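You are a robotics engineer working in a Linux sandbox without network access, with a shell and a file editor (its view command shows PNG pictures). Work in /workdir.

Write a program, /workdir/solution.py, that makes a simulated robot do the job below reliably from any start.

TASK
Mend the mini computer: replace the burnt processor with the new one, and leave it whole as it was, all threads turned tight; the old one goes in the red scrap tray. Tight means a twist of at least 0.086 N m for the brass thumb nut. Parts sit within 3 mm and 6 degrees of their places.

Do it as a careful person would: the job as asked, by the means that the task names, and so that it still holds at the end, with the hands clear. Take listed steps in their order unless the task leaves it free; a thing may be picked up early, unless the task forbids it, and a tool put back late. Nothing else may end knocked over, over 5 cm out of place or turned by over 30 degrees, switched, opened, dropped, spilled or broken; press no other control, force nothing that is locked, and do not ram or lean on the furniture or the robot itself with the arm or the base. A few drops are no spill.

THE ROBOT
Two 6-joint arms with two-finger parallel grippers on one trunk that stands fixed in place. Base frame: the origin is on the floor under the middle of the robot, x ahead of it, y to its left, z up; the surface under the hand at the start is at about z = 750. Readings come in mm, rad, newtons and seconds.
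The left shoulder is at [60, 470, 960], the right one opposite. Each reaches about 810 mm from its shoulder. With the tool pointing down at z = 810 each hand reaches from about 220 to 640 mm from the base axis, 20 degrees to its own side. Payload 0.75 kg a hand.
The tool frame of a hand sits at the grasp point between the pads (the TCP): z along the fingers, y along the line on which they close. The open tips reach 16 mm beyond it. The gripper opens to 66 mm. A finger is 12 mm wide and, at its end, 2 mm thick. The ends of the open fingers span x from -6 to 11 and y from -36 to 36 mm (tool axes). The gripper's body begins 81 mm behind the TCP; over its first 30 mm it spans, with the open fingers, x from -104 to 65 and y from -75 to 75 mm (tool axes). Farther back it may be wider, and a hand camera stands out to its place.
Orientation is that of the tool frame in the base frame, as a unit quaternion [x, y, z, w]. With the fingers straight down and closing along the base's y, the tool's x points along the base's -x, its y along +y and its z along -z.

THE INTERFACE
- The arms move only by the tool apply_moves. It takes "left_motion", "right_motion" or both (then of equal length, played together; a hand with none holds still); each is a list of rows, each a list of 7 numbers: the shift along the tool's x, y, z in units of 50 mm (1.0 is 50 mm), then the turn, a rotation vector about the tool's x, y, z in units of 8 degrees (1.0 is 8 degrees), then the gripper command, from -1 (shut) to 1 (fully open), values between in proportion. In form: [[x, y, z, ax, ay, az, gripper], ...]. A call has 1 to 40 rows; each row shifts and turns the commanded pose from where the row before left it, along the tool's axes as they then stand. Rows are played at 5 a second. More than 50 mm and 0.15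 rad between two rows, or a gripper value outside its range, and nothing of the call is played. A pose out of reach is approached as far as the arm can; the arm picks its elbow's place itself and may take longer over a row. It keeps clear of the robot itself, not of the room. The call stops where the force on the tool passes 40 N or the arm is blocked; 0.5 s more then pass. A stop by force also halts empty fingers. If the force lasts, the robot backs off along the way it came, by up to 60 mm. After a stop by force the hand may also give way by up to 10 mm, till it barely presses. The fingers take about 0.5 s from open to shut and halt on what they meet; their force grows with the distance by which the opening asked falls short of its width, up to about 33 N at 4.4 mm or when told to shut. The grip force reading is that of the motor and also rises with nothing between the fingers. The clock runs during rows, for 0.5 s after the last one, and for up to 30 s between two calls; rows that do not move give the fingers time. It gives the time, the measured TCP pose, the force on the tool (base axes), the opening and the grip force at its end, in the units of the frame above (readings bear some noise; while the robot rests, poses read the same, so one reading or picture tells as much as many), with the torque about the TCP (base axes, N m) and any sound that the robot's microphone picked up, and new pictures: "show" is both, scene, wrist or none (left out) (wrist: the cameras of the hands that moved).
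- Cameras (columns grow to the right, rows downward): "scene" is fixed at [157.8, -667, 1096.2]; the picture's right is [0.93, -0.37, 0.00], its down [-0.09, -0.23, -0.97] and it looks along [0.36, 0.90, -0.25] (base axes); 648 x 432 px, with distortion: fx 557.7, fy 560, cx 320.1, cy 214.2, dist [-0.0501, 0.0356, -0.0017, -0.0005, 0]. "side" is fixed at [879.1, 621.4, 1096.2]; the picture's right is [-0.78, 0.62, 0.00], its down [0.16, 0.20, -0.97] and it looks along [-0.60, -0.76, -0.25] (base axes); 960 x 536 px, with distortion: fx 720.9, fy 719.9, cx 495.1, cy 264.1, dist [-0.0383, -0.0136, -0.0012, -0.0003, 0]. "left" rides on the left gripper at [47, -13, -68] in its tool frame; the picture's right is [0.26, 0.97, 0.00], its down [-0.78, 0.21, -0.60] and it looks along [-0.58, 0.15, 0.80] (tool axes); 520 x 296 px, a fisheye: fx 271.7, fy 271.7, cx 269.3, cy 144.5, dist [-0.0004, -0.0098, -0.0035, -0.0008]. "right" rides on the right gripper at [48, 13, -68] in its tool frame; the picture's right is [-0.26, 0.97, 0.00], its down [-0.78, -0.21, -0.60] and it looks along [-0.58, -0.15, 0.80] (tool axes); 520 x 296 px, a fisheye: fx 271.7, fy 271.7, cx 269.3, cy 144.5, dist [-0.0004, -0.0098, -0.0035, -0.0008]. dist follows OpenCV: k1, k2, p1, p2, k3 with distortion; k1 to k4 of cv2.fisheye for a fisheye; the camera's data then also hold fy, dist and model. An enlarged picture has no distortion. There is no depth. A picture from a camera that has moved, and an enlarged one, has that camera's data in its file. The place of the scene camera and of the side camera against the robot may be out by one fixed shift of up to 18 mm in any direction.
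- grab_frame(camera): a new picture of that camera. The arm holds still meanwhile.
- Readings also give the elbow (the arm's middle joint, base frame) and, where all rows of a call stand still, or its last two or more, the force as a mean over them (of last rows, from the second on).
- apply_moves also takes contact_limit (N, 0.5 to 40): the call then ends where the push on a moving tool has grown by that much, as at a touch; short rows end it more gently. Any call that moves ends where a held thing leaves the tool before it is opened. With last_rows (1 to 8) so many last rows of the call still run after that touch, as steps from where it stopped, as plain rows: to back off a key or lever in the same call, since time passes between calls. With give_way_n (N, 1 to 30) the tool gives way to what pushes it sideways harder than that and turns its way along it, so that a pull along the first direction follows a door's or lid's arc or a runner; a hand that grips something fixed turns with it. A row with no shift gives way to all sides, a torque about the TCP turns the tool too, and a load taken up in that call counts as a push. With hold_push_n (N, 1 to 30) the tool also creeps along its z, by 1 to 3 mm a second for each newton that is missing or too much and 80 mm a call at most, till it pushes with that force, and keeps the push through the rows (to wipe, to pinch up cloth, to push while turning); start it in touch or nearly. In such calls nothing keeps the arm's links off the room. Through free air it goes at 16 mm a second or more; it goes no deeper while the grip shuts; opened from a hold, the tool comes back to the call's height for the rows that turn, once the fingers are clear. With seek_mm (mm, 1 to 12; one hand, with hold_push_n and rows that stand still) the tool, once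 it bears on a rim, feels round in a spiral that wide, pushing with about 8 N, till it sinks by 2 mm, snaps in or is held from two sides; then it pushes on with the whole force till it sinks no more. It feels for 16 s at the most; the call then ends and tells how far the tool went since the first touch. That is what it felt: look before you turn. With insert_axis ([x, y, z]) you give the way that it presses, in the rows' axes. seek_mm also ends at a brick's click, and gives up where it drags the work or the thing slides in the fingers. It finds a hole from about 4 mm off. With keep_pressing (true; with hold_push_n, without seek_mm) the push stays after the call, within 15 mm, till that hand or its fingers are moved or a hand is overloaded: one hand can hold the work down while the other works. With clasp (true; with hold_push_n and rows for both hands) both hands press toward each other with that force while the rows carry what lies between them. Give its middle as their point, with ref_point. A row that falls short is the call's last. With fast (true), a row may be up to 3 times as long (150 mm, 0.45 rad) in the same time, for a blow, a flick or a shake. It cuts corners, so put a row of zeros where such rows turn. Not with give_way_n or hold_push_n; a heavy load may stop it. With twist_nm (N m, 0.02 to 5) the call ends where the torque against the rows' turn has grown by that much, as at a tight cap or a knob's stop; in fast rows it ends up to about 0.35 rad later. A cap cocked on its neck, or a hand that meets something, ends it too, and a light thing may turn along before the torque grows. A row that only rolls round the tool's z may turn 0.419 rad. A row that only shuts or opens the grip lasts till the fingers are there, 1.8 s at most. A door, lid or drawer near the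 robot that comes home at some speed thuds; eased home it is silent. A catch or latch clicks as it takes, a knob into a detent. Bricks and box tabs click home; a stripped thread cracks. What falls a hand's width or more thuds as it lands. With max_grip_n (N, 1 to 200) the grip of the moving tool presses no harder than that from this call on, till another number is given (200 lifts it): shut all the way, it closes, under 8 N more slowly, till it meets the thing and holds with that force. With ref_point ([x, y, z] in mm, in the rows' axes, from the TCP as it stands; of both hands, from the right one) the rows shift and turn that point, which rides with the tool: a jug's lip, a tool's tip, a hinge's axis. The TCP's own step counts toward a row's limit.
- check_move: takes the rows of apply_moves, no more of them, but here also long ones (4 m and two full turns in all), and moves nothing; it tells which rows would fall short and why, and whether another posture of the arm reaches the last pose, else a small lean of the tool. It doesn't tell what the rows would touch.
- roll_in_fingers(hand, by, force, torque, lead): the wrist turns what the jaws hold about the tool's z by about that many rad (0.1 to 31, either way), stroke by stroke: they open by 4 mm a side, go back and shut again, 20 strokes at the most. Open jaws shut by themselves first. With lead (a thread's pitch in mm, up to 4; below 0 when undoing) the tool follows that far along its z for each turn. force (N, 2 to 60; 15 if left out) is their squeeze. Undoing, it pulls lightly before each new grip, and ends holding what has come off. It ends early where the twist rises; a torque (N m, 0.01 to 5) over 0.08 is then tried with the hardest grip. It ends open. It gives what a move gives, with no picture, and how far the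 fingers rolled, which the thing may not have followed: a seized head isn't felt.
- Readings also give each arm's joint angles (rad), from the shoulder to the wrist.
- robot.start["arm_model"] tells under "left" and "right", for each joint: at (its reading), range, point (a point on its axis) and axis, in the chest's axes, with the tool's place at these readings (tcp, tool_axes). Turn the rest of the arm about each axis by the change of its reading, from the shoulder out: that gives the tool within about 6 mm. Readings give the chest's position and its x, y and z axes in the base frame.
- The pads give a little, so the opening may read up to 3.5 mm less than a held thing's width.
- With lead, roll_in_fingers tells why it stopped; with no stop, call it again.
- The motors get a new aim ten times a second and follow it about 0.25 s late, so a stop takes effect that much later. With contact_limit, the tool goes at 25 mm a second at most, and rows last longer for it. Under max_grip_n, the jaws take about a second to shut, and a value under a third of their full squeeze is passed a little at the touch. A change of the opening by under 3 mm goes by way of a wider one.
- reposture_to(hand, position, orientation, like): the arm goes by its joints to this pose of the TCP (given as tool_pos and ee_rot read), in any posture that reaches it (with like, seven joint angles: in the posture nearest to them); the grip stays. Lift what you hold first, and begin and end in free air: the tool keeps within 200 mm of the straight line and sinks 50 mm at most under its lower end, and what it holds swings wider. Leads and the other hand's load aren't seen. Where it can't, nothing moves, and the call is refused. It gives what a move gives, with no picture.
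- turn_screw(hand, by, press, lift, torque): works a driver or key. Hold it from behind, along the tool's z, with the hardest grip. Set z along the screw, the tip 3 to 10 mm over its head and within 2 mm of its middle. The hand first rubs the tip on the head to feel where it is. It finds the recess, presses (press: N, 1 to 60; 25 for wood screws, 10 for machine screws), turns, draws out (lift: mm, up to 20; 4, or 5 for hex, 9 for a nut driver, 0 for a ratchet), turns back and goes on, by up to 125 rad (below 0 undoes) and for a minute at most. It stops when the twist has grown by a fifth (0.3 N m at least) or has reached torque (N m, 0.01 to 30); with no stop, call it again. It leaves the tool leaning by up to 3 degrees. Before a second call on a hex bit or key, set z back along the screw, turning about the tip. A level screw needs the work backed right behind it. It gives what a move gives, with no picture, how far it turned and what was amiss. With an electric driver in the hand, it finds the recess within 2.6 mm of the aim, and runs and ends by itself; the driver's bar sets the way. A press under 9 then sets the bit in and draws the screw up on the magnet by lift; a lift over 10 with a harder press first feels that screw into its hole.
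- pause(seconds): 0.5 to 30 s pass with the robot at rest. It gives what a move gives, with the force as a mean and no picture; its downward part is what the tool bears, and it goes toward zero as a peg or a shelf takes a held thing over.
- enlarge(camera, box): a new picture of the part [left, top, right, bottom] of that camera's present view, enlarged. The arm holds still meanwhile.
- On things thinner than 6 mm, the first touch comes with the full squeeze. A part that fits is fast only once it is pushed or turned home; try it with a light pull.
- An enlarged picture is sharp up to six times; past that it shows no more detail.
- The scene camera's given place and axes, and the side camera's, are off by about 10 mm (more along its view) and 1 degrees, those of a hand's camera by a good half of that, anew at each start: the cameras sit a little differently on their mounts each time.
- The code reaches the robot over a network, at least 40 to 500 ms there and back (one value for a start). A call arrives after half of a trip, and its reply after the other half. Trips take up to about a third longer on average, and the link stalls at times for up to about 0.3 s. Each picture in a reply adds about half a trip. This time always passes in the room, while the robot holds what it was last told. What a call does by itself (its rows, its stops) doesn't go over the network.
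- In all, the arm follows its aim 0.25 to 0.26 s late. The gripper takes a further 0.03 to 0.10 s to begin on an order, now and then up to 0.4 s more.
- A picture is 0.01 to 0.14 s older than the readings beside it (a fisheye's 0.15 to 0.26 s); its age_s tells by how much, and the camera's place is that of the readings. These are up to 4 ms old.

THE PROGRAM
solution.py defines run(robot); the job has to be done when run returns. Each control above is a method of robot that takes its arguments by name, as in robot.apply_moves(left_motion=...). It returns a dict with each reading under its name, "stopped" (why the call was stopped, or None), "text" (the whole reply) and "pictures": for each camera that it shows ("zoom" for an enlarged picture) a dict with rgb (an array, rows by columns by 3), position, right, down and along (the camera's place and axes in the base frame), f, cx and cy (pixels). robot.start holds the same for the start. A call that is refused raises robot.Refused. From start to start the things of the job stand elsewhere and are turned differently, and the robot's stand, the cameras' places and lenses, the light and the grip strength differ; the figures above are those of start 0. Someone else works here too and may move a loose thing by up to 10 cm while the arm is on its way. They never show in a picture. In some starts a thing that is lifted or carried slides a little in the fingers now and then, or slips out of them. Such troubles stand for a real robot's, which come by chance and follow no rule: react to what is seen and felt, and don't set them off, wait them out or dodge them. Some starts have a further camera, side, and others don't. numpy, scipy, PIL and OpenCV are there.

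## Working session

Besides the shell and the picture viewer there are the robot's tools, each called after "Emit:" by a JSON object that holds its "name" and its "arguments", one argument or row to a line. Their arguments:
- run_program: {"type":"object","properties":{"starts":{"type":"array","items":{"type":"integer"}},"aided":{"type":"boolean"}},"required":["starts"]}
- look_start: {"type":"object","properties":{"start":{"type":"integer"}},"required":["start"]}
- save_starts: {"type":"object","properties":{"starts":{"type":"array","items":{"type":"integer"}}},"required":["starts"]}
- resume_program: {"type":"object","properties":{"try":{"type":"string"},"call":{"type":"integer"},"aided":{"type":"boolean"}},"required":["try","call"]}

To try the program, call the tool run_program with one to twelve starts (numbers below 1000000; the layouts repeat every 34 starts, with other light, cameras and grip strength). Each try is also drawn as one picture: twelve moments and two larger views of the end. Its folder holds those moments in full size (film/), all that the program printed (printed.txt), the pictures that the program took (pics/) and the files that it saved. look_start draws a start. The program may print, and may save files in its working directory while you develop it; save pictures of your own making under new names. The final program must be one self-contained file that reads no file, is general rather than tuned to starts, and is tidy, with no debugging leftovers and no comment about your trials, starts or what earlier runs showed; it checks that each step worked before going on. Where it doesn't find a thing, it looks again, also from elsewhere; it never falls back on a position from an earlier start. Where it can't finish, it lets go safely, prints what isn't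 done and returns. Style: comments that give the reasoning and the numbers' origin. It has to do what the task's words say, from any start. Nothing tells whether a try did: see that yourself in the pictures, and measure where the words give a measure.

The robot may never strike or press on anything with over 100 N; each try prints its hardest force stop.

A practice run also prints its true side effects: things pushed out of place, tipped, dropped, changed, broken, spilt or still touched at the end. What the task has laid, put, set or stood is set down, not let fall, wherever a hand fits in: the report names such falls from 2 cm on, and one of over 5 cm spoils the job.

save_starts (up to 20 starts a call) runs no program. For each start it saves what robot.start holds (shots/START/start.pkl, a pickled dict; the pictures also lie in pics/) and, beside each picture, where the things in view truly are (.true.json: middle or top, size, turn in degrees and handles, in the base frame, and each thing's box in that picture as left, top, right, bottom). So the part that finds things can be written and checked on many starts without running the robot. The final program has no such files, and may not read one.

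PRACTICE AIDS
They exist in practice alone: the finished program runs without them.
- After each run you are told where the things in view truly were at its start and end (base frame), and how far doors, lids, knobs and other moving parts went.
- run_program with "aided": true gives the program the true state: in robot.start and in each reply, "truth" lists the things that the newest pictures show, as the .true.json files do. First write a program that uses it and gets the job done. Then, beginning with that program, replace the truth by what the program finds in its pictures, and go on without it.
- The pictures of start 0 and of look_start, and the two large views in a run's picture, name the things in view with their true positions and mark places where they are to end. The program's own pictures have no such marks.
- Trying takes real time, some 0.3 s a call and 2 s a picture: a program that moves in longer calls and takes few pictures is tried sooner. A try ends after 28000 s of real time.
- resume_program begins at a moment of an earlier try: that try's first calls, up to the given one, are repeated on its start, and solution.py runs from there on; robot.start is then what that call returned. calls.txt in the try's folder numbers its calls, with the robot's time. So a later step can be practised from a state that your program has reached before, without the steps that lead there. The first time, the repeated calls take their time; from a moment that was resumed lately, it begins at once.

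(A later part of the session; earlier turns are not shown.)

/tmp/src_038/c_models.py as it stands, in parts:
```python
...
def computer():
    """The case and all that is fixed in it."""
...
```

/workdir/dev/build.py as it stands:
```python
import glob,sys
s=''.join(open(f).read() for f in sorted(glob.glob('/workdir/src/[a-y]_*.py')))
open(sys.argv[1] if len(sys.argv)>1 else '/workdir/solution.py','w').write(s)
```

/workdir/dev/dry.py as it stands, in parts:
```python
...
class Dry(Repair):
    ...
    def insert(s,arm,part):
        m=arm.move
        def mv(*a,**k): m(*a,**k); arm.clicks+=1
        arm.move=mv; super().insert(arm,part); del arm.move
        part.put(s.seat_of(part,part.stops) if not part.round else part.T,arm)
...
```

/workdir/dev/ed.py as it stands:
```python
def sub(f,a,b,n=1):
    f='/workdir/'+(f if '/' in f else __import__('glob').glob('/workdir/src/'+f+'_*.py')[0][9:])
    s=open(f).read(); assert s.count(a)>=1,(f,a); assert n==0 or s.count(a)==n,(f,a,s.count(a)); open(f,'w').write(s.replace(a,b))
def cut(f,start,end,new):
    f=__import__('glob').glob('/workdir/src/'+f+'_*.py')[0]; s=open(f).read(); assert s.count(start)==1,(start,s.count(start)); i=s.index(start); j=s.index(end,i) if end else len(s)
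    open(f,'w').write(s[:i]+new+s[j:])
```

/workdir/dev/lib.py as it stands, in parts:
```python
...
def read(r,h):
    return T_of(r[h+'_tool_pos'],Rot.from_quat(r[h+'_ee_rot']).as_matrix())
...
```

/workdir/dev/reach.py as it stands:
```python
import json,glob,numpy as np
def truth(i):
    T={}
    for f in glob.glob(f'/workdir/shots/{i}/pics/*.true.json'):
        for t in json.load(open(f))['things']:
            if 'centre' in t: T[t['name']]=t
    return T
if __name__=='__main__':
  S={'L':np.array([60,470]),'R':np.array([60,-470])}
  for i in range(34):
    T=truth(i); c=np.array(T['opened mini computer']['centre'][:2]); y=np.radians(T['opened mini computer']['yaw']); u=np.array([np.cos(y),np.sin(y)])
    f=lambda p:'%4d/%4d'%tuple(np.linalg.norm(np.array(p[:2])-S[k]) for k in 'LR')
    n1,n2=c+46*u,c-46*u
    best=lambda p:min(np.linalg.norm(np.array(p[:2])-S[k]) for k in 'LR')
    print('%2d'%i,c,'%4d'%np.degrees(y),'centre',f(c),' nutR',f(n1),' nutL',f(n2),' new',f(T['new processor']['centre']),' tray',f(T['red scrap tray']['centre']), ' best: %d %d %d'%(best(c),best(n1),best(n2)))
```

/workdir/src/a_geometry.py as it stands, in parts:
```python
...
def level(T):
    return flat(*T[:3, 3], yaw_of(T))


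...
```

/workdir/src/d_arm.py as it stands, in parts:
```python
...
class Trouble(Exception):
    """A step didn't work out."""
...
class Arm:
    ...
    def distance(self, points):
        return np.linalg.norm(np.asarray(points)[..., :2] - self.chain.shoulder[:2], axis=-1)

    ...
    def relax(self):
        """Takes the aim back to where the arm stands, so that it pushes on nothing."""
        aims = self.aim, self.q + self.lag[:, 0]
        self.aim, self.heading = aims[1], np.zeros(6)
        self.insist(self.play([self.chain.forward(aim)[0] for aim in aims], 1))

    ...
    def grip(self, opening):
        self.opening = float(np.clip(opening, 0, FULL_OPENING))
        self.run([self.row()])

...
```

```bash
cd /workdir && cat solution.py | head -80; wc -l src/*
```

```text
import sys; sys.path.insert(0,'/workdir/dev')
from x import *
def F(arm):
    f=np.array(arm.reply['left_force']); b=arm.bearing(arm.T[:3,3]); return (turn((0,0,-b))@f).round(0).astype(int).tolist()
def slide(self, goal, relax, sink, notes):
    arm, computer = self.left, self.computer
    arm.opening = 14
    grip, goal = self.wall_grip(arm, goal)
    self.approach(arm, computer, grip, RIM - BOARD, 1.8)
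    n=self.robot.n; h=arm.bear_down(computer.T @ grip); notes+=['r%.0f'%arm.distance(arm.T[:3,3]),'down%d h%.1f'%(self.robot.n-n,h),F(arm)]
    if relax: arm.relax(); notes+=['relax',F(arm)]
    arm.grip(0); notes+=['grip',F(arm),'z%.1f'%(arm.T[2,3]-(computer.T@grip)[2,3])]
    if not 0.8 < arm.gap < WALL + 1:
        raise Trouble("no grip")
    start, held, lead = level(computer.T), inv(arm.T) @ computer.T, 0.0
    goal[:2, 3] += 3 * unit(goal[:2, 3] - start[:2, 3])
    count = 1 + int(np.linalg.norm(gap_between(start, goal) / np.repeat([30, 12 * DEG], 3)))
    try:
        for share in np.minimum(np.arange(1, count + 4) / count, 1):
            T = between(start, goal, share) @ inv(held)
            arm.move(raised(arm.swung(T, lead), -sink), speed=25, touching=True)
            notes+=['leg',F(arm),'z%.1f'%(arm.T[2,3]-T[2,3])]
            lag = arm.bearing(T[:3, 3]) - arm.bearing(arm.T[:3, 3])
            sink, lead = np.clip(sink + arm.T[2, 3] - T[2, 3] - 0.5, -3, 9), np.clip(lead + lag, -0.1, 0.1)
            if share == 1 and abs(lag) < 0.01 or arm.gap > WALL + 1.5:
                break
        arm.relax()
    finally:
        computer.put(flat(*(arm.T @ held)[:2, 3], self.bench.height, yaw_of(arm.T @ held)))
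    arm.grip(14)
    arm.move(raised(arm.T, 43), speed=60)
    self.refind(arm, computer); notes+=['miss %.0f'%np.linalg.norm((computer.T-goal)[:2,3])]
def test(J):
    SAVE['pickles']=False; arm=J.left; home=J.computer.T
    inward=np.r_[unit(arm.chain.shoulder[:2]-home[:2,3]),0]
    for rep in range(2):
        for relax,sinks in ((0,(1,1)),(1,(1,1)),(1,(1,-2))):
            for way,sink in zip((25,0),sinks):
                notes=['EXP',relax,sink,'in ' if way else 'out']
                try: slide(J,pose(way*inward)@home,relax,sink,notes)
                except Trouble as e:
                    notes.append('TROUBLE '+str(e)[:30]); J.recover()
                log(*notes)
def run(robot): drive(robot,0,1,after={0:test})
   346 src/a_geometry.py
   301 src/b_fit.py
   184 src/c_models.py
   305 src/d_arm.py
   279 src/e_things.py
   344 src/f_looking.py
   195 src/g_planning.py
   324 src/h_handling.py
   259 src/i_job.py
  2537 total
```

```bash
cd /workdir && cat src/h_handling.py
```

```text
# ----------------------------------------------------------------------------
# Taking, putting, sliding and screwing
# ----------------------------------------------------------------------------

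STROKE = 2.7        # the wrist rolls to 3.05 rad either way
WALL = 3.2
TWIST = 0.13        # N m: half as much again as is asked for, and half of what makes the fingers slip


class Handling(Planning):
    def check(self, arm, *things):
        if not self.see(arm, *things):
            raise Trouble(f"{things[-1].name} isn't seen where it should be")

    def approach(self, arm, thing, grip, clear, beside, far=22):
        """Brings the open fingers to just before the grip (a tool pose in the thing's frame); from clear back they touch nothing."""
        self.travel(arm, backed(thing.T @ grip, clear + far))
        self.check(arm, thing)
        for _ in range(3):
            arm.settle(backed(thing.T @ grip, clear + 4), beside, 3)
            self.check(arm, thing)
            if np.hypot(*gap_between(thing.T @ grip, arm.T)[:2]) < beside + 0.3:
                break

    def usual_grip(self, arm, part):
        """Across a part's y, from the side that suits the wrist both here and at the seat. None where that won't do."""
        if not (self.sits(part) or self.stands(part)):
            return None
        # In the socket the fingertips have to land on its ledge, which ends 2.8 mm beyond the processor.
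        arm.opening = 41.5 if part in (self.old, self.new) and self.sits(part) else part.opening
        scrap = part is self.old and part.carrier is None
        grips = [[flat(0, 0, 0, yaw) @ pose((part.grip[0], 0, part.grip[1] + 4 * np.sin(lean))) @ tipped(lean)
                  for yaw in np.arange(0, 6.28, part.period if part.round or scrap else np.pi)]
                 for lean in np.arange(0, 21 if scrap else 1, 5) * DEG]
        places = [part.T] if part.round or part in (self.old, self.rest) else [part.T, self.seat_of(part)]
        return self.grip_among(arm, part, grips, places)

    def take(self, arm, part):
        """Grips a part, however it lies, and lifts it clear of its pins or guides."""
        thin, inside = part in (self.old, self.new), part.carrier is self.computer
        grip = self.usual_grip(arm, part)
        usual, part.span = grip is not None, part.size[1]
        if not usual:
            try:
                grip, arm.opening, part.span = self.any_grip(arm, part)
            except TooFar as far:
                if inside and arm is self.left:
                    self.slide(self.work_place(tool=far.tool))
                raise
            part.failed.append(part.T @ grip)       # until it has worked
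        clear, far = (part.size[2] - part.grip[1], 22) if usual else (14, 36)
        self.approach(arm, part, grip, clear, 1.2 if arm.opening < part.span + 6 else 1.6, far)
        goal = part.T @ grip
        if usual and part.grip[1] == 0 and (inside or part.T[2, 3] < self.bench.height + REST_HEIGHT / 2):
            arm.bear_down(goal)         # it is only 4 mm thick: the fingertips go right down to what it lies on
        else:
            arm.settle(raised(goal, -0.3), 2, 1.1 if thin or not usual else 1.8, touching=True)
        if gap_between(arm.T, goal)[2] > 2.6:
            raise Trouble(f"the fingers didn't get down beside {part.name}")
        arm.grip(0)
        if not part.fits(arm.gap):
            part.doubt = 25 * (not usual)       # what was seen may not have been the part
            raise Trouble(f"the fingers didn't close on {part.name}")
        part.put(part.T, arm)
        part.fast = False
        if not inside:
            arm.move(raised(arm.T, 12), speed=25, touching=True)
        else:       # something may overhang a small part that has fallen in
            self.draw_out(arm, part, backed(arm.T, 45) if part.small and not usual else raised(arm.T, part.catch + 7))
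        self.check(arm, part)
        part.failed.clear()

    def draw_out(self, arm, part, goal):
        """A part that is caught in the computer would take it along, so it is left there."""
        low = arm.T
        stopped = arm.follow(arm.line([goal], 25), touching=True)
        if part.fits(arm.gap) and (stopped or goal[2, 3] - arm.T[2, 3] > 9):
            with contextlib.suppress(Trouble):
                arm.move(low, speed=25, touching=True)
            part.put(part.T, self.computer)
            raise Trouble(f"{part.name} is caught")
        arm.insist(stopped)

    def let_go(self, arm, part, carrier):
        part.put(part.T, carrier)
        arm.grip(min(part.opening, part.span + 14))
        part.span = part.size[1]
        arm.move(backed(arm.T, part.size[2] - part.grip[1] + 15), speed=50)
        if not self.see(arm, part):
            self.refind(arm, part)

    def set_down(self, arm, part, choose):
        """Sets the held part down at choose(arm, part), asked again once the place has been seen from close by."""
        place = choose(arm, part)
        for _ in range(4):
            self.travel(arm, raised(self.holding(arm, part, place), 26))
            view = self.view(arm)
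            seen = self.spot(view, part)
            if seen:
                self.bench.note(self.behind(view), anew=True)
            with contextlib.suppress(Trouble):      # it may have swung in the fingers, and the place be out of reach now
                if self.bench.room([])(apply(self.holding(arm, part, place) @ part.local, part.box())).min() > 0:
                    break
            place = choose(arm, part)
        self.lower(arm, part, place, seen)

    def lower(self, arm, part, place, seen=True):
        """A part that isn't seen in the fingers has swung in them: it is lowered until it bears, however high that is."""
        goal = self.holding(arm, part, place)
        for height in (0,) if seen else (18, 9, 0):
            arm.move(raised(goal, height + 5), speed=60, touching=not seen)
            above = arm.bear_down(raised(goal, height))
            if above > (-2 if height else -99):
                break
        if above > (6 if seen else 12):
            self.bench.wood[self.bench.under(part, 10)] = 0
            raise Trouble(f"something is in the way of {part.name}")
        if tilt_of(part.T) < 40 * DEG:
            part.put(flat(*part.T[:2, 3], min(part.T[2, 3], place[2, 3] + 1), yaw_of(part.T)), arm)
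        self.let_go(arm, part, None)

    def park(self, arm, part):
        """Stands a part on the bench. A nut that lies upside down is turned in two goes."""
        for _ in range(4):
            if part.carrier is not arm:
                self.take(arm, part)
            self.set_down(arm, part, self.parking)
            if self.stands(part):
                return
        raise Trouble(f"{part.name} doesn't stay upright")

    def insert(self, arm, part):
        """Lines the held part up over its seat by eye, and lowers it. It goes on only if it is seen to have entered."""
        def tool(height):
            if part.local[2, 2] > -np.cos(12 * DEG):
                raise Trouble(f"{part.name} hangs askew in the fingers")
            if not part.round:
                return self.seat_of(part, height) @ inv(part.local)
            T = self.seat_of(part, height)
            return T @ flat(0, 0, 0, -arm.twist(T @ inv(part.local))) @ inv(part.local)

        def lowest():
            """Fingertips that stick out below the part land first; it drops that much when it is let go."""
            tips = apply(inv(part.local), [(TIP_X + x, 0, TIP) for x in (-5, 5)])
            return part.stops + np.clip(-tips[:, 2].min(), 0, 2.5)

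        self.travel(arm, tool(part.catch + 14))
        self.check(arm, self.computer, part)
        clicks = arm.clicks
        for _ in range(12):
            arm.settle(tool(part.catch + 4), 0.8 * part.play, 2)
            self.check(arm, self.computer, part)
            if self.misfit(part)[0] > part.play:
                continue
            arm.move(tool(part.catch - 4), speed=20, touching=True)
            self.check(arm, self.computer, part)
            beside, height, _ = self.misfit(part)
            if beside < part.play + 0.5 and height < max(part.catch - 1.2, lowest() + 1.5):
                break
            arm.move(raised(arm.T, 8), speed=30)
        else:
            raise Trouble(f"{part.name} doesn't go onto its seat")
        # The bracket is fast only once it has been pressed home, which is heard.
        for depth in (3, 6, 10, 14, None):
            if self.misfit(part)[1] < lowest() + 1.3 and (part is not self.bracket or arm.clicks > clicks):
                part.fast = not part.round
                return
            if depth is None:
                raise Trouble(f"{part.name} doesn't go all the way down")
            arm.move(tool(part.stops - depth), speed=20, touching=True)
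            self.check(arm, self.computer, part)

    def wall_grip(self, arm, goal):
        """A grip on a long wall of the case, between the sockets and a corner, and how far toward the goal it serves."""
        def free(grip):
            hand = apply(start @ grip, np.vstack([finger_points(arm.opening), BODY]))
            return all(part.shape.distance(apply(inv(part.T), hand)).min() > 3 for part in strays)

        def lever(site):
            """The twist (mm times the drag) that the grip has to give; the drag acts about 70 mm from the middle."""
            x, y, *_, yaw = gap_between(start, goal)
            return abs(70 ** 2 * yaw - site[0, 3] * y + site[1, 3] * x) / np.linalg.norm((x, y, 70 * yaw, 1))

        start = level(self.computer.T)
        strays = [part for part in self.things if part.carrier is self.computer and not self.sits(part)]
        sites = [flat(a * 63, b * (CASE[1] - WALL) / 2, BOARD) for a, b in CORNERS]
        grips = [(lever(site) + 1.5 * lean / DEG, site @ flat(0, 0, 4 * np.sin(lean), yaw) @ tipped(lean))
                 for site in sites for yaw in (0, np.pi) for lean in np.arange(0, 31, 5) * DEG]
        for share in (1, 0.7, 0.4):
            way = [between(start, goal, part) for part in np.linspace(0, share, 4)]
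            twists = [max(abs(arm.twist(T @ grip)) for T in way) for _, grip in grips]
            order = np.argsort([cost + 8 * twist for (cost, _), twist in zip(grips, twists)])
            grip = self.grip_among(arm, self.computer, ([grips[k][1]] for k in order if twists[k] < 2.2 and free(grips[k][1])), way, 75, 8)
            if grip is not None:
                return grip, way[-1]
        raise Trouble("the computer is out of reach")

    def slide(self, goal):
        """Draws the computer over the bench by its wall."""
        arm, computer = self.left, self.computer
        arm.opening = 14
        grip, goal = self.wall_grip(arm, goal)
        self.approach(arm, computer, grip, RIM - BOARD, 1.8)
        if arm.bear_down(computer.T @ grip) > 3:
            raise Trouble("the fingers didn't get down beside the case's wall")
        arm.grip(0)
        if not 0.8 < arm.gap < WALL + 1:
            raise Trouble("the fingers didn't close on the case's wall")
        start, held, sink, lead = level(computer.T), inv(arm.T) @ computer.T, 1.0, 0.0
        goal[:2, 3] += 3 * unit(goal[:2, 3] - start[:2, 3])     # its drag holds the stiffer joints back by about this
        count = 1 + int(np.linalg.norm(gap_between(start, goal) / np.repeat([30, 12 * DEG], 3)))
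        try:
            # Each leg makes up for what the last one showed: the arm's sag, which would lift the fingers off the wall,
            # and the lag of the waist, which is so soft that the drag holds it back by up to 0.08 rad.
            for share in np.minimum(np.arange(1, count + 4) / count, 1):
                T = between(start, goal, share) @ inv(held)
                arm.move(raised(arm.swung(T, lead), -sink), speed=25, touching=True)
                lag = arm.bearing(T[:3, 3]) - arm.bearing(arm.T[:3, 3])
                sink, lead = np.clip(sink + arm.T[2, 3] - T[2, 3] - 0.5, -3, 9), np.clip(lead + lag, -0.1, 0.1)
                if share == 1 and abs(lag) < 0.01 or arm.gap > WALL + 1.5:      # done, or the wall twists in the fingers
                    break
            arm.relax()
        finally:
            computer.put(flat(*(arm.T @ held)[:2, 3], self.bench.height, yaw_of(arm.T @ held)))
        arm.grip(14)
        arm.move(raised(arm.T, 43), speed=60)
        self.refind(arm, computer)

    def grip_nut(self, arm, nut, roll, tight):
        """With the fingers open round a nut: rolls to the start of a stroke, centres the wrist's axis on it, and grips.

        The pads lie to one side of that axis. Below the height tight the nut goes toward their middle, or the twist
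        would roll it out; not always, since turning it off the axis drags the computer along.
        """
        # The fingertips sweep over the bar, and friction lets the hand sink by up to 5 mm: they keep 8 mm above it.
        rise = self.seat_of(nut, TIP + 7.5)[2, 3] - arm.T[2, 3]
        if rise > 1:
            arm.move(raised(arm.T, rise), speed=50, touching=True)
        arm.insist(arm.roll(roll))
        self.check(arm, nut)
        goal = self.computer.T @ pointing_down(nut.local[:3, 3] + (0, 0, nut.grip[1] + TIP), heading(inv(self.computer.T) @ arm.T))
        if self.misfit(nut)[1] < tight or nut.escapes:
            goal = goal @ pose((-0.7 * TIP_X, 0, 0))
        off = arm.T[:3, 3] - goal[:3, 3]
        if np.hypot(*off[:2]) > 1.0 or abs(off[2]) > 1.6:
            arm.settle(goal, 1.0, 1.6, tries=4)
        arm.grip(0)
        if not nut.fits(arm.gap):
            raise Trouble("the fingers didn't close on the thumb nut")

    def turn_nut(self, arm, nut, roll, **options):
        """Turns the gripped nut, and tells whether the twist ended that. Its facets change the opening by 1 mm."""
        gap = arm.gap
        stopped = arm.roll(roll, **options)
        if arm.gap < gap - 1.8:
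            nut.escapes += 1
            raise Trouble("the thumb nut has rolled out of the fingers")
        if stopped and "torque" in stopped:
            return True
        arm.insist(stopped)
        return False

    def around_nut(self, arm, nut):
        grip = self.usual_grip(arm, nut)
        if grip is None:
            raise Trouble("the thumb nut is out of reach")
        nut.span = nut.size[1]
        self.approach(arm, nut, grip, nut.size[2] - nut.grip[1], 1.6)
        arm.settle(nut.T @ grip, 2, 1.6, touching=True)

    def comes_off(self, arm, nut):
        """Tries the gripped nut with a short lift. If the thread still holds it, the hand goes down again."""
        low = arm.T
        nut.put(nut.T, arm)
        try:
            arm.move(raised(low, 6), speed=20, touching=True)
            if self.see(arm, self.computer, nut) and self.misfit(nut)[1] > nut.stops + 2:
                return True
            arm.move(low, speed=20, touching=True)
        except Trouble:
            pass
        nut.put(self.seat_of(nut, nut.stops), self.computer)
        return False

    def unscrew(self, arm, nut):
        """Turns a nut off its stud, and ends holding it. A stroke raises it by 0.6 mm."""
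        self.around_nut(arm, nut)
        for stroke in range(14):
            self.grip_nut(arm, nut, STROKE, -9 if stroke else 1.8)
            nut.fast = False
            nearly_free = self.misfit(nut)[1] > nut.stops - 0.5
            self.turn_nut(arm, nut, -STROKE)
            if nearly_free and self.comes_off(arm, nut):
                return arm.move(raised(arm.T, nut.catch), speed=25, touching=True)
            arm.grip(nut.opening)
        raise Trouble("the thumb nut doesn't come off")

    def screw_down(self, arm, nut, stops):
        """With the fingers open round a nut on its stud: turns it until the twist has ended so many strokes in a row."""
        count = strokes_low = 0
        for _ in range(18):
            self.grip_nut(arm, nut, -STROKE, 1.4)
            low = self.misfit(nut)[1] < 2.6
            strokes_low += low
            # Six strokes are more than the last 2.6 mm take: by then it is a weak grip that slips before the twist is there.
            weak = strokes_low > 6 or nut.escapes > 2
            felt = self.turn_nut(arm, nut, STROKE, twist_nm=0.1 if weak else TWIST) and low
            arm.grip(nut.opening)
            count = count + 1 if felt and arm.rolled < 1.5 - STROKE else int(felt)
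            if count == stops:
                return
        raise Trouble("the thumb nut doesn't get tight")

    def ease_off(self, arm, nut):
        """The bar rocks on the heat sink, so a nut that is alone on it goes 4 rad too deep: this turns it back by that."""
        self.grip_nut(arm, nut, STROKE, 1.8)
        self.turn_nut(arm, nut, STROKE - 4)
        arm.grip(nut.opening)

    def leave_nut(self, arm, nut):
        arm.move(raised(arm.T, 22), speed=50)
        self.check(arm, nut)
```

```bash
cd /workdir && cat src/d_arm.py
```

```text
# ----------------------------------------------------------------------------
# The arms
# ----------------------------------------------------------------------------

FULL_OPENING = 66.0
MOVING_JOINTS = [0, 1, 3, 4, 5, 6]      # the third of the seven readings belongs to no joint
STRAIGHT_ELBOW = 0.2                    # the elbow's reading with the arm stretched out


class Trouble(Exception):
    """A step didn't work out."""


class Lost(Trouble):
    """A thing has been sought everywhere."""


class TooFar(Trouble):
    """A grip would be free, but the arm doesn't reach it."""

    def __init__(self, message, tool):
        super().__init__(message)
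        self.tool = tool


def pointing_down(position, yaw=0.0, pitch=0.0):
    """A tool pose with the fingers down. The camera looks toward the bearing yaw, with pitch more steeply."""
    return pose(position, turn((0, 0, yaw)) @ np.diag([-1.0, 1.0, -1.0]) @ turn((0, pitch, 0)))


def heading(T):
    """The bearing that the camera of a tool at T looks toward."""
    return float(np.arctan2(-T[0, 1], T[1, 1]))


def between(A, B, share):
    """The pose on the straight way from A to B."""
    return pose(A[:3, 3] + share * (B[:3, 3] - A[:3, 3]), A[:3, :3] @ turn(share * turn_of(inv(A) @ B)))


def raised(T, height):
    return pose((0, 0, height)) @ T


def backed(T, distance):
    """The tool drawn back along its fingers."""
    return T @ pose((0, 0, -distance))


class Chain:
    """The joints of one arm, from robot.start["arm_model"]."""

    def __init__(self, model, chest):
        self.zero = np.array(model["at"])[MOVING_JOINTS]
        self.limits = np.array(model["range"])[MOVING_JOINTS]
        self.points = np.array(model["point"])[MOVING_JOINTS] + chest
        self.axes = unit(np.array(model["axis"])[MOVING_JOINTS])
        self.tool = pose(np.array(model["tcp"]) + chest, turn(turn_of(np.array(model["tool_axes"]).T)))
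        self.shoulder = self.points[1]
        self.waist_sense = np.sign(self.axes[0, 2])
        self.roll_sense = np.sign(self.axes[5] @ self.tool[:3, 2])      # 1 if the last joint turns as a screw goes in

    def displace(self, M):
        self.points, self.axes, self.tool = apply(M, self.points), self.axes @ M[:3, :3].T, M @ self.tool
        self.shoulder = self.points[1]

    def forward(self, q):
        """The tool's pose, and its rates (shift, turn; base axes) with each joint."""
        M, axes, points = np.eye(4), [], []
        for axis, point, R in zip(self.axes, self.points, turn(self.axes * (q - self.zero)[:, None])):
            axes.append(M[:3, :3] @ axis)
            points.append(apply(M, point))
            M = M @ pose(point - R @ point, R)
        T = M @ self.tool
        return T, np.vstack([np.cross(axes, T[:3, 3] - np.array(points)).T, np.transpose(axes)])

    def solve(self, T, q):
        """The joint angles near q that give the tool pose T, or None."""
        weight = np.array([1, 1, 1, 200, 200, 200.0])
        q = np.array(q, float)
        for _ in range(60):
            now, J = self.forward(q)
            error = np.r_[T[:3, 3] - now[:3, 3], turn_of(T[:3, :3] @ now[:3, :3].T)] * weight
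            if np.linalg.norm(error) < 0.01:
                return q
            J = J * weight[:, None]
            step = np.linalg.solve(J.T @ J + 4 * np.eye(6), J.T @ error)
            q += step * min(1, 0.3 / np.abs(step).max())
            q[2] = max(q[2], STRAIGHT_ELBOW + 0.02)
        return None


class Arm:
    """One arm, moved in true poses: the joints' zero errors and their friction are allowed for here.

    A joint comes to rest short of its aim by sag + band when it went up, by sag - band when it went down.
    Both are learnt from the readings as the arm moves, and added to the rows.
    """

    def __init__(self, robot, side):
        self.robot, self.side = robot, side
        start = robot.start
        self.chain = Chain(start["arm_model"][side], np.array(start["chest position"]))
        self.offsets = np.zeros(6)
        self.opening = FULL_OPENING
        self.clicks = 0         # how often a catch has been heard to take
        self.take(start)
        self.aim, self.heading = self.q.copy(), np.zeros(6)
        self.adrift = False     # whether a stop has come since the lags were last learnt
        self.lag = np.c_[np.zeros(6), np.array([3, 12, 4, 4, 4, 3]) * 1e-3]
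        self.lag_covariance = np.array([np.diag([s, b]) ** 2 for s, b in zip((2, 8, 5, 4, 4, 4), (1, 5, 2, 1, 1, 1))]) * 1e-6
        self.lens = Picture(start["pictures"][side])
        self.eye = inv(self.read_pose) @ self.lens.told_pose        # the camera in the tool frame
        self.cast = np.zeros(2)

    def take(self, reply):
        """Keeps the readings of a reply."""
        side = self.side
        self.reply = reply
        self.read_pose = pose(reply[side + "_tool_pos"], Rotation.from_quat(reply[side + "_ee_rot"]).as_matrix())
        self.q = np.array(reply[side + "_joint angles"])[MOVING_JOINTS]
        self.gap = reply[side + "_finger_gap"]
        return reply

    @property
    def T(self):
        return self.chain.forward(self.q + self.offsets)[0]

    @property
    def camera(self):
        return self.T @ self.eye

    def bearing(self, point):
        return float(np.arctan2(*(point[:2] - self.chain.shoulder[:2])[::-1]))

    def distance(self, points):
        return np.linalg.norm(np.asarray(points)[..., :2] - self.chain.shoulder[:2], axis=-1)

    def leaning(self, T, lean):
        """T tipped about its origin, its top toward the shoulder."""
        bearing = self.bearing(T[:3, 3])
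        return pose(T[:3, 3], turn(lean * np.array([np.sin(bearing), -np.cos(bearing), 0])) @ T[:3, :3])

    def swung(self, T, angle):
        """T turned about the waist's axis."""
        return flat(*self.chain.shoulder, angle) @ pose(-self.chain.shoulder) @ T

    def twist(self, T):
        """How far the wrist is rolled from its middle with the tool at T."""
        return wrap(heading(T) - self.bearing(T[:3, 3]))

    def joints_for(self, T, near=None):
        """The readings at which the tool is truly at T, or None where the arm can't get there with room to spare."""
        if near is None:
            waist, roll = self.chain.waist_sense * self.bearing(T[:3, 3]), -self.chain.roll_sense * self.twist(T)
            near = np.array([waist, 0.3, 1.3, 0, 1.3, roll])        # elbow up, hand down
        q = self.chain.solve(T, near + self.offsets)
        if q is None:
            return None
        q = q - self.offsets
        inside = np.all((q > self.chain.limits[:, 0] + 0.04) & (q < self.chain.limits[:, 1] - 0.04))
        return q if inside and q[2] > STRAIGHT_ELBOW + 0.12 and q[4] > 0.08 else None

    def reaches(self, T, lift, spare=0):
        """Whether the tool gets to T and to lift above it, give or take spare. A straight wrist can't be steered."""
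        outward = np.r_[spare * unit(T[:2, 3] - self.chain.shoulder[:2]), 0]
        postures = (self.joints_for(pose(shift) @ T) for shift in (outward + (0, 0, lift), outward, -outward)[:3 if spare else 2])
        return all(q is not None and q[4] > 0.22 and abs(q[3]) < 1.8 for q in postures)

    def line(self, goals, speed):
        """Joint readings, one set a row, along straight lines through the goals; speed in mm a second."""
        poses = [self.T, *goals]
        steps = np.array([gap_between(A, B) for A, B in zip(poses, poses[1:])])
        rows = np.maximum(np.linalg.norm(steps[:, :3], axis=1) / (speed / 5), np.linalg.norm(steps[:, 3:], axis=1) / 0.12)
        ends = np.r_[0, np.cumsum(rows + 1e-6)]
        path = [self.q]
        for place in np.interp(np.linspace(0, ends[-1], int(ends[-1]) + 2)[1:], ends, np.arange(len(poses))):
            k = min(int(place), len(goals) - 1)
            T = between(poses[k], poses[k + 1], place - k)
            q = self.joints_for(T, path[-1])
            if q is None:
                if place < len(goals) and np.linalg.norm(T[:3, 3] - poses[0][:3, 3]) < 10:
                    continue        # friction may have left the arm within the room that is to be spared
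                raise Trouble(f"the {self.side} arm can't reach {T[:3, 3].round()}")
            # Near full stretch a short step turns the elbow far. Hurried, it would still be moving in the next picture.
            path += list(np.linspace(path[-1], q, 2 + int(np.abs(q - path[-1]).max() / 0.14))[1:])
        return path[1:]

    def follow(self, path, rest=1, touching=False, **options):
        """Plays a path of joint readings. Returns why the arm was stopped, or None."""
        aims, place, heading = [self.aim], self.q.copy(), self.heading.copy()
        moved = np.zeros(6, bool)
        for q in path:
            going = np.abs(q - place) > 0.0007          # half a step of the joints' encoders
            fresh = np.where(going, np.sign(q - place), heading)
            lag = self.lag[:, 0] + self.lag[:, 1] * fresh
            if np.any((fresh != heading)[:3]) and len(path) > 1 and len(aims) == 1:
                aims.append(np.where(fresh != heading, place + lag, aims[-1]))      # take up the slack first
            heading, moved, place = fresh, moved | going, np.where(going, q, place)
            aims.append(np.where(going, q + lag, aims[-1]))
        before, self.aim, self.heading = self.q, aims[-1], heading
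        stopped = self.play([self.chain.forward(aim)[0] for aim in aims], rest, **options)
        if not stopped and not touching:
            self.learn(moved, np.abs(self.q - before))
        return stopped

    def play(self, poses, rest, **options):
        rows = []
        for A, B in zip(poses, poses[1:]):
            step = gap_between(A, B)
            count = int(np.ceil(max(np.linalg.norm(step[:3]) / 48, np.linalg.norm(step[3:]) / 0.145, 1e-6)))
            for k in range(count):
                rows.append(self.row(gap_between(between(A, B, k / count), between(A, B, (k + 1) / count))))
        rows += [self.row()] * rest
        for first in range(0, len(rows), 40):
            stopped = self.run(rows[first:first + 40], **options)
            if stopped:
                return stopped
        return None

    def row(self, step=np.zeros(6)):
        return [float(x) for x in (*step[:3] / 50, *step[3:] / (8 * DEG), 2 * self.opening / FULL_OPENING - 1)]

    def learn(self, moved, travel):
        """A Kalman step for the sag and the band of each joint that moved."""
        for j in range(6):
            P = self.lag_covariance[j]
            P += np.diag([0.0007 ** 2 + (0.02 * travel[1:3].sum() * (j in (1, 2))) ** 2, (0.003 * travel[j]) ** 2])
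            if moved[j]:
                h = np.array([1, self.heading[j]])
                gain = P @ h / (h @ P @ h + 0.002 ** 2)
                self.lag[j] += gain * (self.aim[j] - self.q[j] - h @ self.lag[j])
                P -= np.outer(gain, h @ P)
        self.lag[:, 1] = np.clip(self.lag[:, 1], 0.001, 0.03)
        self.adrift = False

    def lose_aim(self):
        """A stop sets the aim to about where the arm stands; what is left over shows as a new sag."""
        self.aim, self.heading, self.adrift = self.q.copy(), np.zeros(6), True
        self.lag_covariance[:, 0, 0] += 0.006 ** 2

    def move(self, *goals, speed=150, **options):
        self.insist(self.follow(self.line(goals, speed), **options))

    def settle(self, goal, beside, above, tries=7, touching=False):
        """Friction leaves the tool a millimetre or two off, differently each time: moves until the readings are near."""
        more = np.zeros(3)
        for _ in range(tries):
            lag = self.lag.copy()
            self.move(pose(more) @ goal, speed=50, touching=touching)
            off = self.T[:3, 3] - goal[:3, 3]
            if np.linalg.norm(off) > 13:        # more than friction accounts for, so nothing is learnt from it
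                self.lag, self.adrift = lag, True
                raise Trouble(f"something is in the way of the {self.side} hand")
            if np.hypot(*off[:2]) < beside and abs(off[2]) < above:
                return True
            if touching:        # the lags aren't learnt then, so a lasting error is made up for here
                more = np.clip(more - 0.3 * off, -3, 3)
        return False

    def bear_down(self, goal):
        """Lowers the tool past the goal until something holds it up. Returns how far above the goal that is."""
        stiffness = (600 / self.distance(goal[:3, 3])) ** 2         # N/mm; the shoulder gives most
        for depth in (2.5, 5, 8, 11):
            stopped = self.follow(self.line([raised(goal, -depth)], 25), touching=True)
            height = self.T[2, 3] - goal[2, 3]
            push = height + depth
            if stopped or push * stiffness > 12 or push > 1.5 and (height < 0.8 or depth > 3):
                break
        return height

    def relax(self):
        """Takes the aim back to where the arm stands, so that it pushes on nothing."""
        aims = self.aim, self.q + self.lag[:, 0]
        self.aim, self.heading = aims[1], np.zeros(6)
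        self.insist(self.play([self.chain.forward(aim)[0] for aim in aims], 1))

    def insist(self, stopped):
        if stopped:
            raise Trouble(f"the {self.side} arm was stopped: {stopped}")

    def run(self, rows, **options):
        reply = self.take(self.robot.apply_moves(**{self.side + "_motion": rows}, **options))
        self.clicks += any("heard" in line and ("snap" in line or "click" in line) for line in reply["text"].splitlines())
        stopped = reply["stopped"] or ("out of reach" if "out of reach" in reply["text"] else None)
        if stopped:
            self.lose_aim()
        return stopped

    def grip(self, opening):
        self.opening = float(np.clip(opening, 0, FULL_OPENING))
        self.run([self.row()])

    def roll(self, angle, rate=0.41, **options):
        """Turns the last joint alone to this angle (growing as a screw goes in), at most by rate a row."""
        angle -= self.chain.roll_sense * self.aim[5]
        count = int(np.ceil(abs(angle) / rate))
        self.aim[5] += self.chain.roll_sense * angle
        return self.run([self.row(np.r_[0, 0, 0, 0, 0, angle / count]) for _ in range(count)] + [self.row()], **options)

    @property
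    def rolled(self):
        return self.chain.roll_sense * self.q[5]
```

```bash
cd /workdir && cat src/i_job.py
```

```text
# ----------------------------------------------------------------------------
# The job
# ----------------------------------------------------------------------------

class Repair(Handling):
    """Each step goes by where the things are, so it can be begun again after a mishap."""

    def __init__(self, robot):
        super().__init__(robot)
        self.arm = self.left    # the one at work; the other keeps out of its way
        self.ready = set()      # the arms whose errors have been measured
        self.corner = None      # the corner of the socket that the yellow triangle belongs in

    def mending(self):
        parts = [self.bracket, *self.nuts, self.bar, self.sink]
        steps = [("find the computer and the new processor", self.get_ready), ("bring the computer within reach", self.bring_near)]
        steps += [(f"take out {part.name}", self.take_out, part) for part in parts]
        steps += [("note how the processor lies", self.note_corner, self.old), (f"take out {self.old.name}", self.take_out, self.old)]
        steps += [(f"put in {part.name}", self.put_in, part) for part in (self.new, self.sink, self.bar, *self.nuts)]
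        steps += [(f"tighten {nut.name}", self.tighten, nut) for nut in self.nuts[::-1]]
        return steps + [(f"put in {self.bracket.name}", self.put_in, self.bracket)]

    def tidying(self):
        return [("slide the computer back", self.slide_back), ("put the chip rest back", self.put_back, self.rest),
                (f"put {self.old.name} in the tray", self.scrap, self.old)]

    def get_ready(self):
        for arm in (self.right, self.left):
            self.learn_eye(arm)
        self.withdraw(self.right)
        self.find(self.left, self.computer, 3)
        self.calibrate(self.left, 3)
        self.survey(self.left)
        self.ready.add(self.left)
        self.computer.home, self.rest.home = self.computer.T, self.rest.T

    def switch_to(self, arm):
        """Clears the other arm out of the way, and measures this one's errors if that is still to do."""
        if arm is not self.arm:
            self.withdraw(self.arm)
            self.arm = arm
        if arm not in self.ready:
            self.calibrate(arm, 3, anchored=True)
            self.ready.add(arm)

    def spare_reach(self, T):
        return REACH - self.stud_reach(*place_of(T))[0]

    def bring_near(self):
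        """Slides the computer to where the left hand can turn both nuts. The chip rest may have to make way."""
        arm, start = self.left, self.computer.T
        for margin in (8, 4, 0, -4):
            if self.spare_reach(self.computer.T) > margin:
                break
            goal = self.work_place()
            if self.spare_reach(goal) < 20:
                better = self.work_place(but=[self.rest])
                if self.spare_reach(better) > self.spare_reach(goal) + 5:
                    goal = better
                    self.take(arm, self.rest)
                    self.set_down(arm, self.rest, lambda *both: self.parking(*both, better))
            self.slide(goal)
        if np.linalg.norm(self.computer.T[:2, 3] - start[:2, 3]) > 60:
            self.calibrate(arm, 0.7)        # the arm's errors change with its posture
        if self.spare_reach(self.computer.T) < -8:
            raise Trouble("the computer can't be brought within reach")

    def astray(self, thing, *place):
        """How far a thing is (or would be, at the place) from where it stood, 1 degree counting as 2 mm. 50 are allowed."""
        (x, y, yaw), (x0, y0, yaw0) = place or place_of(thing.T), place_of(thing.home)
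        return np.hypot(np.hypot(x - x0, y - y0), 2 * wrap(yaw - yaw0) / DEG)

    def slide_back(self):
        for near in (20, 22, 26, 30):
            if self.astray(self.computer) < near:
                return
            self.slide(self.slide_goal(lambda *place: 3 * self.astray(self.computer, *place), 4))
        if self.astray(self.computer) > 38:
            raise Trouble("the computer isn't back in its place")

    def put_back(self, part):
        if self.astray(part) > 30:
            if part.carrier is not self.left:
                self.take(self.left, part)
            self.set_down(self.left, part, self.homing)

    def take_out(self, part):
        if part.round and self.sits(part):
            self.unscrew(self.arm, part)
        if not self.stands(part):
            self.park(self.arm, part)

    def read_corner(self, part):
        """Looks at a processor from straight above, where its yellow triangle shows whichever way it lies."""
        for distance, swing in ((150, 0), (170, 0.6), (170, -0.6)):
            self.gaze(self.arm, part.middle, distance, swing, 10 * DEG)
            view = self.view(self.arm)
            if part.carrier is self.computer:
                self.spot(view, self.computer)
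            if self.spot(view, part):
                corner = self.marked_corner(view, part)
                if corner is not None:
                    return corner
        raise Trouble(f"the mark on {part.name} isn't seen")

    def note_corner(self, part):
        self.corner = self.read_corner(part)

    def align_axes(self, part):
        """Turns the new processor's frame so that its seat is the one with the triangle where the old one's was."""
        part.local = part.local @ flat(0, 0, 0, (self.read_corner(part) - self.corner) * np.pi / 2)

    def put_in(self, part):
        arm = self.arm
        if part is self.new and (self.stands(part) or part.carrier is self.computer and tilt_of(part.T) < 4 * DEG):
            self.align_axes(part)
        if not self.sits(part) or part is self.bracket and not part.fast:
            if self.usual_grip(arm, part) is None:
                self.park(arm, part)
                if part is self.new:
                    self.align_axes(part)
            self.take(arm, part)
            self.insert(arm, part)
            if part.round:
                part.put(part.T, self.computer)
                arm.grip(part.opening)
            else:
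                self.let_go(arm, part, self.computer)
            if part is self.new:
                self.align_axes(part)
        elif part.round:
            self.around_nut(arm, part)
        if part.round:
            alone = not all(map(self.sits, self.nuts))
            self.screw_down(arm, part, 1 if alone else 2)
            part.fast = not alone
            if alone:
                self.ease_off(arm, part)
            self.leave_nut(arm, part)
        if not self.sits(part):
            raise Trouble(f"{part.name} doesn't sit in its place")

    def tighten(self, nut):
        if not nut.fast:
            self.put_in(nut)

    def in_tray(self, part):
        return part.carrier is None and np.all(np.abs(apply(inv(self.tray.T), part.middle) - (0, 0, 6)) < (32, 25, 7))

    def scrap(self, part):
        """Puts the burnt processor in the tray. Where no arm reaches both, it changes hands by way of the bench."""
        if not self.tray.known:
            self.switch_to(self.right)
            self.find(self.right, self.tray)
        if self.in_tray(part):
            return
        arm, other = sorted((self.left, self.right), key=lambda arm: max(arm.distance(self.tray.middle), REACH + 30))
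        if part.carrier is other or (part.carrier is None and not self.can_take(arm, part)):
            self.switch_to(other)
            if part.carrier is not other:
                self.take(other, part)
            self.set_down(other, part, self.hand_over)
        self.switch_to(arm)
        if part.carrier is not arm:
            self.take(arm, part)
        self.gaze(arm, self.tray.middle, 200)
        self.check(arm, part, self.tray)
        place = flat(*self.tray.T[:2, 3], self.bench.height + TRAY_FLOOR, arm.bearing(self.tray.middle) - heading(inv(self.footing(part))))
        self.travel(arm, raised(self.holding(arm, part, place), 32))
        self.check(arm, part, self.tray)
        self.lower(arm, part, pose(self.tray.T[:3, 3] - place[:3, 3] + (0, 0, TRAY_FLOOR)) @ place)
        if not self.in_tray(part):
            raise Trouble(f"{part.name} isn't in the tray")

    def can_take(self, arm, part):
        with contextlib.suppress(Trouble):
            if self.usual_grip(arm, part) is None:
                self.any_grip(arm, part)
            return arm.distance(part.middle) < REACH + 95
        return False

    def free_fingers(self, arm):
        """Opens the fingers a little and draws them back, unless they still hold their load."""
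        load = self.load(arm)
        arm.run([arm.row()])
        if load and not (arm.opening == 0 and load.fits(arm.gap)):
            load.put(load.T)
            load.doubt = 60
        if self.load(arm) is None:
            if arm.opening == 0:
                arm.grip(arm.gap + 8)
            with contextlib.suppress(Trouble):
                arm.move(backed(arm.T, 20), speed=50)

    def recover(self, part=None):
        """After a mishap: finds out anew where the computer and the part are."""
        arm = self.arm
        self.free_fingers(arm)
        if arm not in self.ready:
            return
        if self.load(arm):
            # It may have slid in the fingers, and it mustn't catch on anything when it is carried off.
            with contextlib.suppress(Trouble):
                arm.move(raised(arm.T, 20), speed=30, touching=True)
            self.see(arm, self.load(arm))
            self.set_down(arm, self.load(arm), self.parking)
        before = self.computer.T
        self.refind(arm, self.computer)
        if self.astray(self.computer, *place_of(before)) < 30 and np.linalg.norm((self.computer.T - before)[:2, 3]) > 25:
            self.computer.home = self.computer.T        # where someone else has put it, it may stay
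        if self.new.carrier is self.rest and part in (None, self.new):
            self.refind(arm, self.rest)
        if part:
            self.refind(arm, part)
        if part is self.old and self.bracket.fast:
            if self.tray.known:
                self.refind(arm, self.tray)
        elif part:
            self.bring_near()

    def attempt(self, step, *parts, tries=10):
        """Tells whether the step was done. A ValueError is what numpy makes of a view that shows nothing to fit."""
        for done in range(tries):
            try:
                if done:
                    self.recover(*parts)
                step(*parts)
                return True
            except (Trouble, ValueError, self.robot.Refused) as trouble:
                print(f"Setback: {trouble}.")
                if isinstance(trouble, Lost):
                    break
        return False

    def stand_clear(self):
        """Sets down what the hand may still hold, if need be where it first bears on something, and takes the hand away."""
        arm = self.arm
        self.free_fingers(arm)
        if self.load(arm):
            with contextlib.suppress(Trouble):
                self.set_down(arm, self.load(arm), self.parking)
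        if self.load(arm):
            while arm.T[2, 3] > self.bench.height + TIP and arm.bear_down(raised(arm.T, -10)) < -2:
                pass
            self.load(arm).put(self.load(arm).T)
            self.free_fingers(arm)
        self.withdraw(arm)


def run(robot):
    job = Repair(robot)
    left = job.mending()
    while left and job.attempt(*left[0][1:]):
        del left[0]
    left = left + job.tidying() if left else [step for step in job.tidying() if not job.attempt(*step[1:])]
    job.attempt(job.stand_clear, tries=3)
    print("Not done: " + "; ".join(name for name, *_ in left) + "." if left else "The computer is mended.")
```

```bash
cd /workdir && export OMP_NUM_THREADS=1 OPENBLAS_NUM_THREADS=1 && cp -r src /tmp/src_040 && python - <<'E'
import sys; sys.path.insert(0,'dev')
from ed import sub
sub('h','''            raise Trouble("the fingers didn't get down beside the case's wall")
        arm.grip(0)
''','''            raise Trouble("the fingers didn't get down beside the case's wall")
        arm.relax()
        arm.grip(0)
''')
sub('h','''        start, held, sink, lead = level(computer.T), inv(arm.T) @ computer.T, 1.0, 0.0
''','''        start, held, lead = level(computer.T), inv(arm.T) @ computer.T, 0.0
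        # The drag makes a hand that pulls rise by about 1 mm, and one that pushes dig in by 2 mm, which adds to the drag.
        sink = np.interp(arm.distance((goal @ grip)[:3, 3]) - arm.distance(arm.T[:3, 3]), (0, 15), (1, -2))
''')
E
python dev/build.py && wc -l solution.py && python -m pyflakes solution.py 2>/dev/null | head; python -c "import ast;ast.parse(open('solution.py').read())"; timeout 500 python dev/dry.py 1 0 5 13 2>&1 | tail -8
```

```text
2540 solution.py
0 ok ['moved scrap tray', 'slide 64/-5', 'studs 560', 'slide 64/6', 'over 613 512'] 12s
5 ok ['moved computer', 'studs 484', 'over 561 554'] 10s
13 ok ['moved computer', 'studs 500', 'over 566 472'] 9s
```

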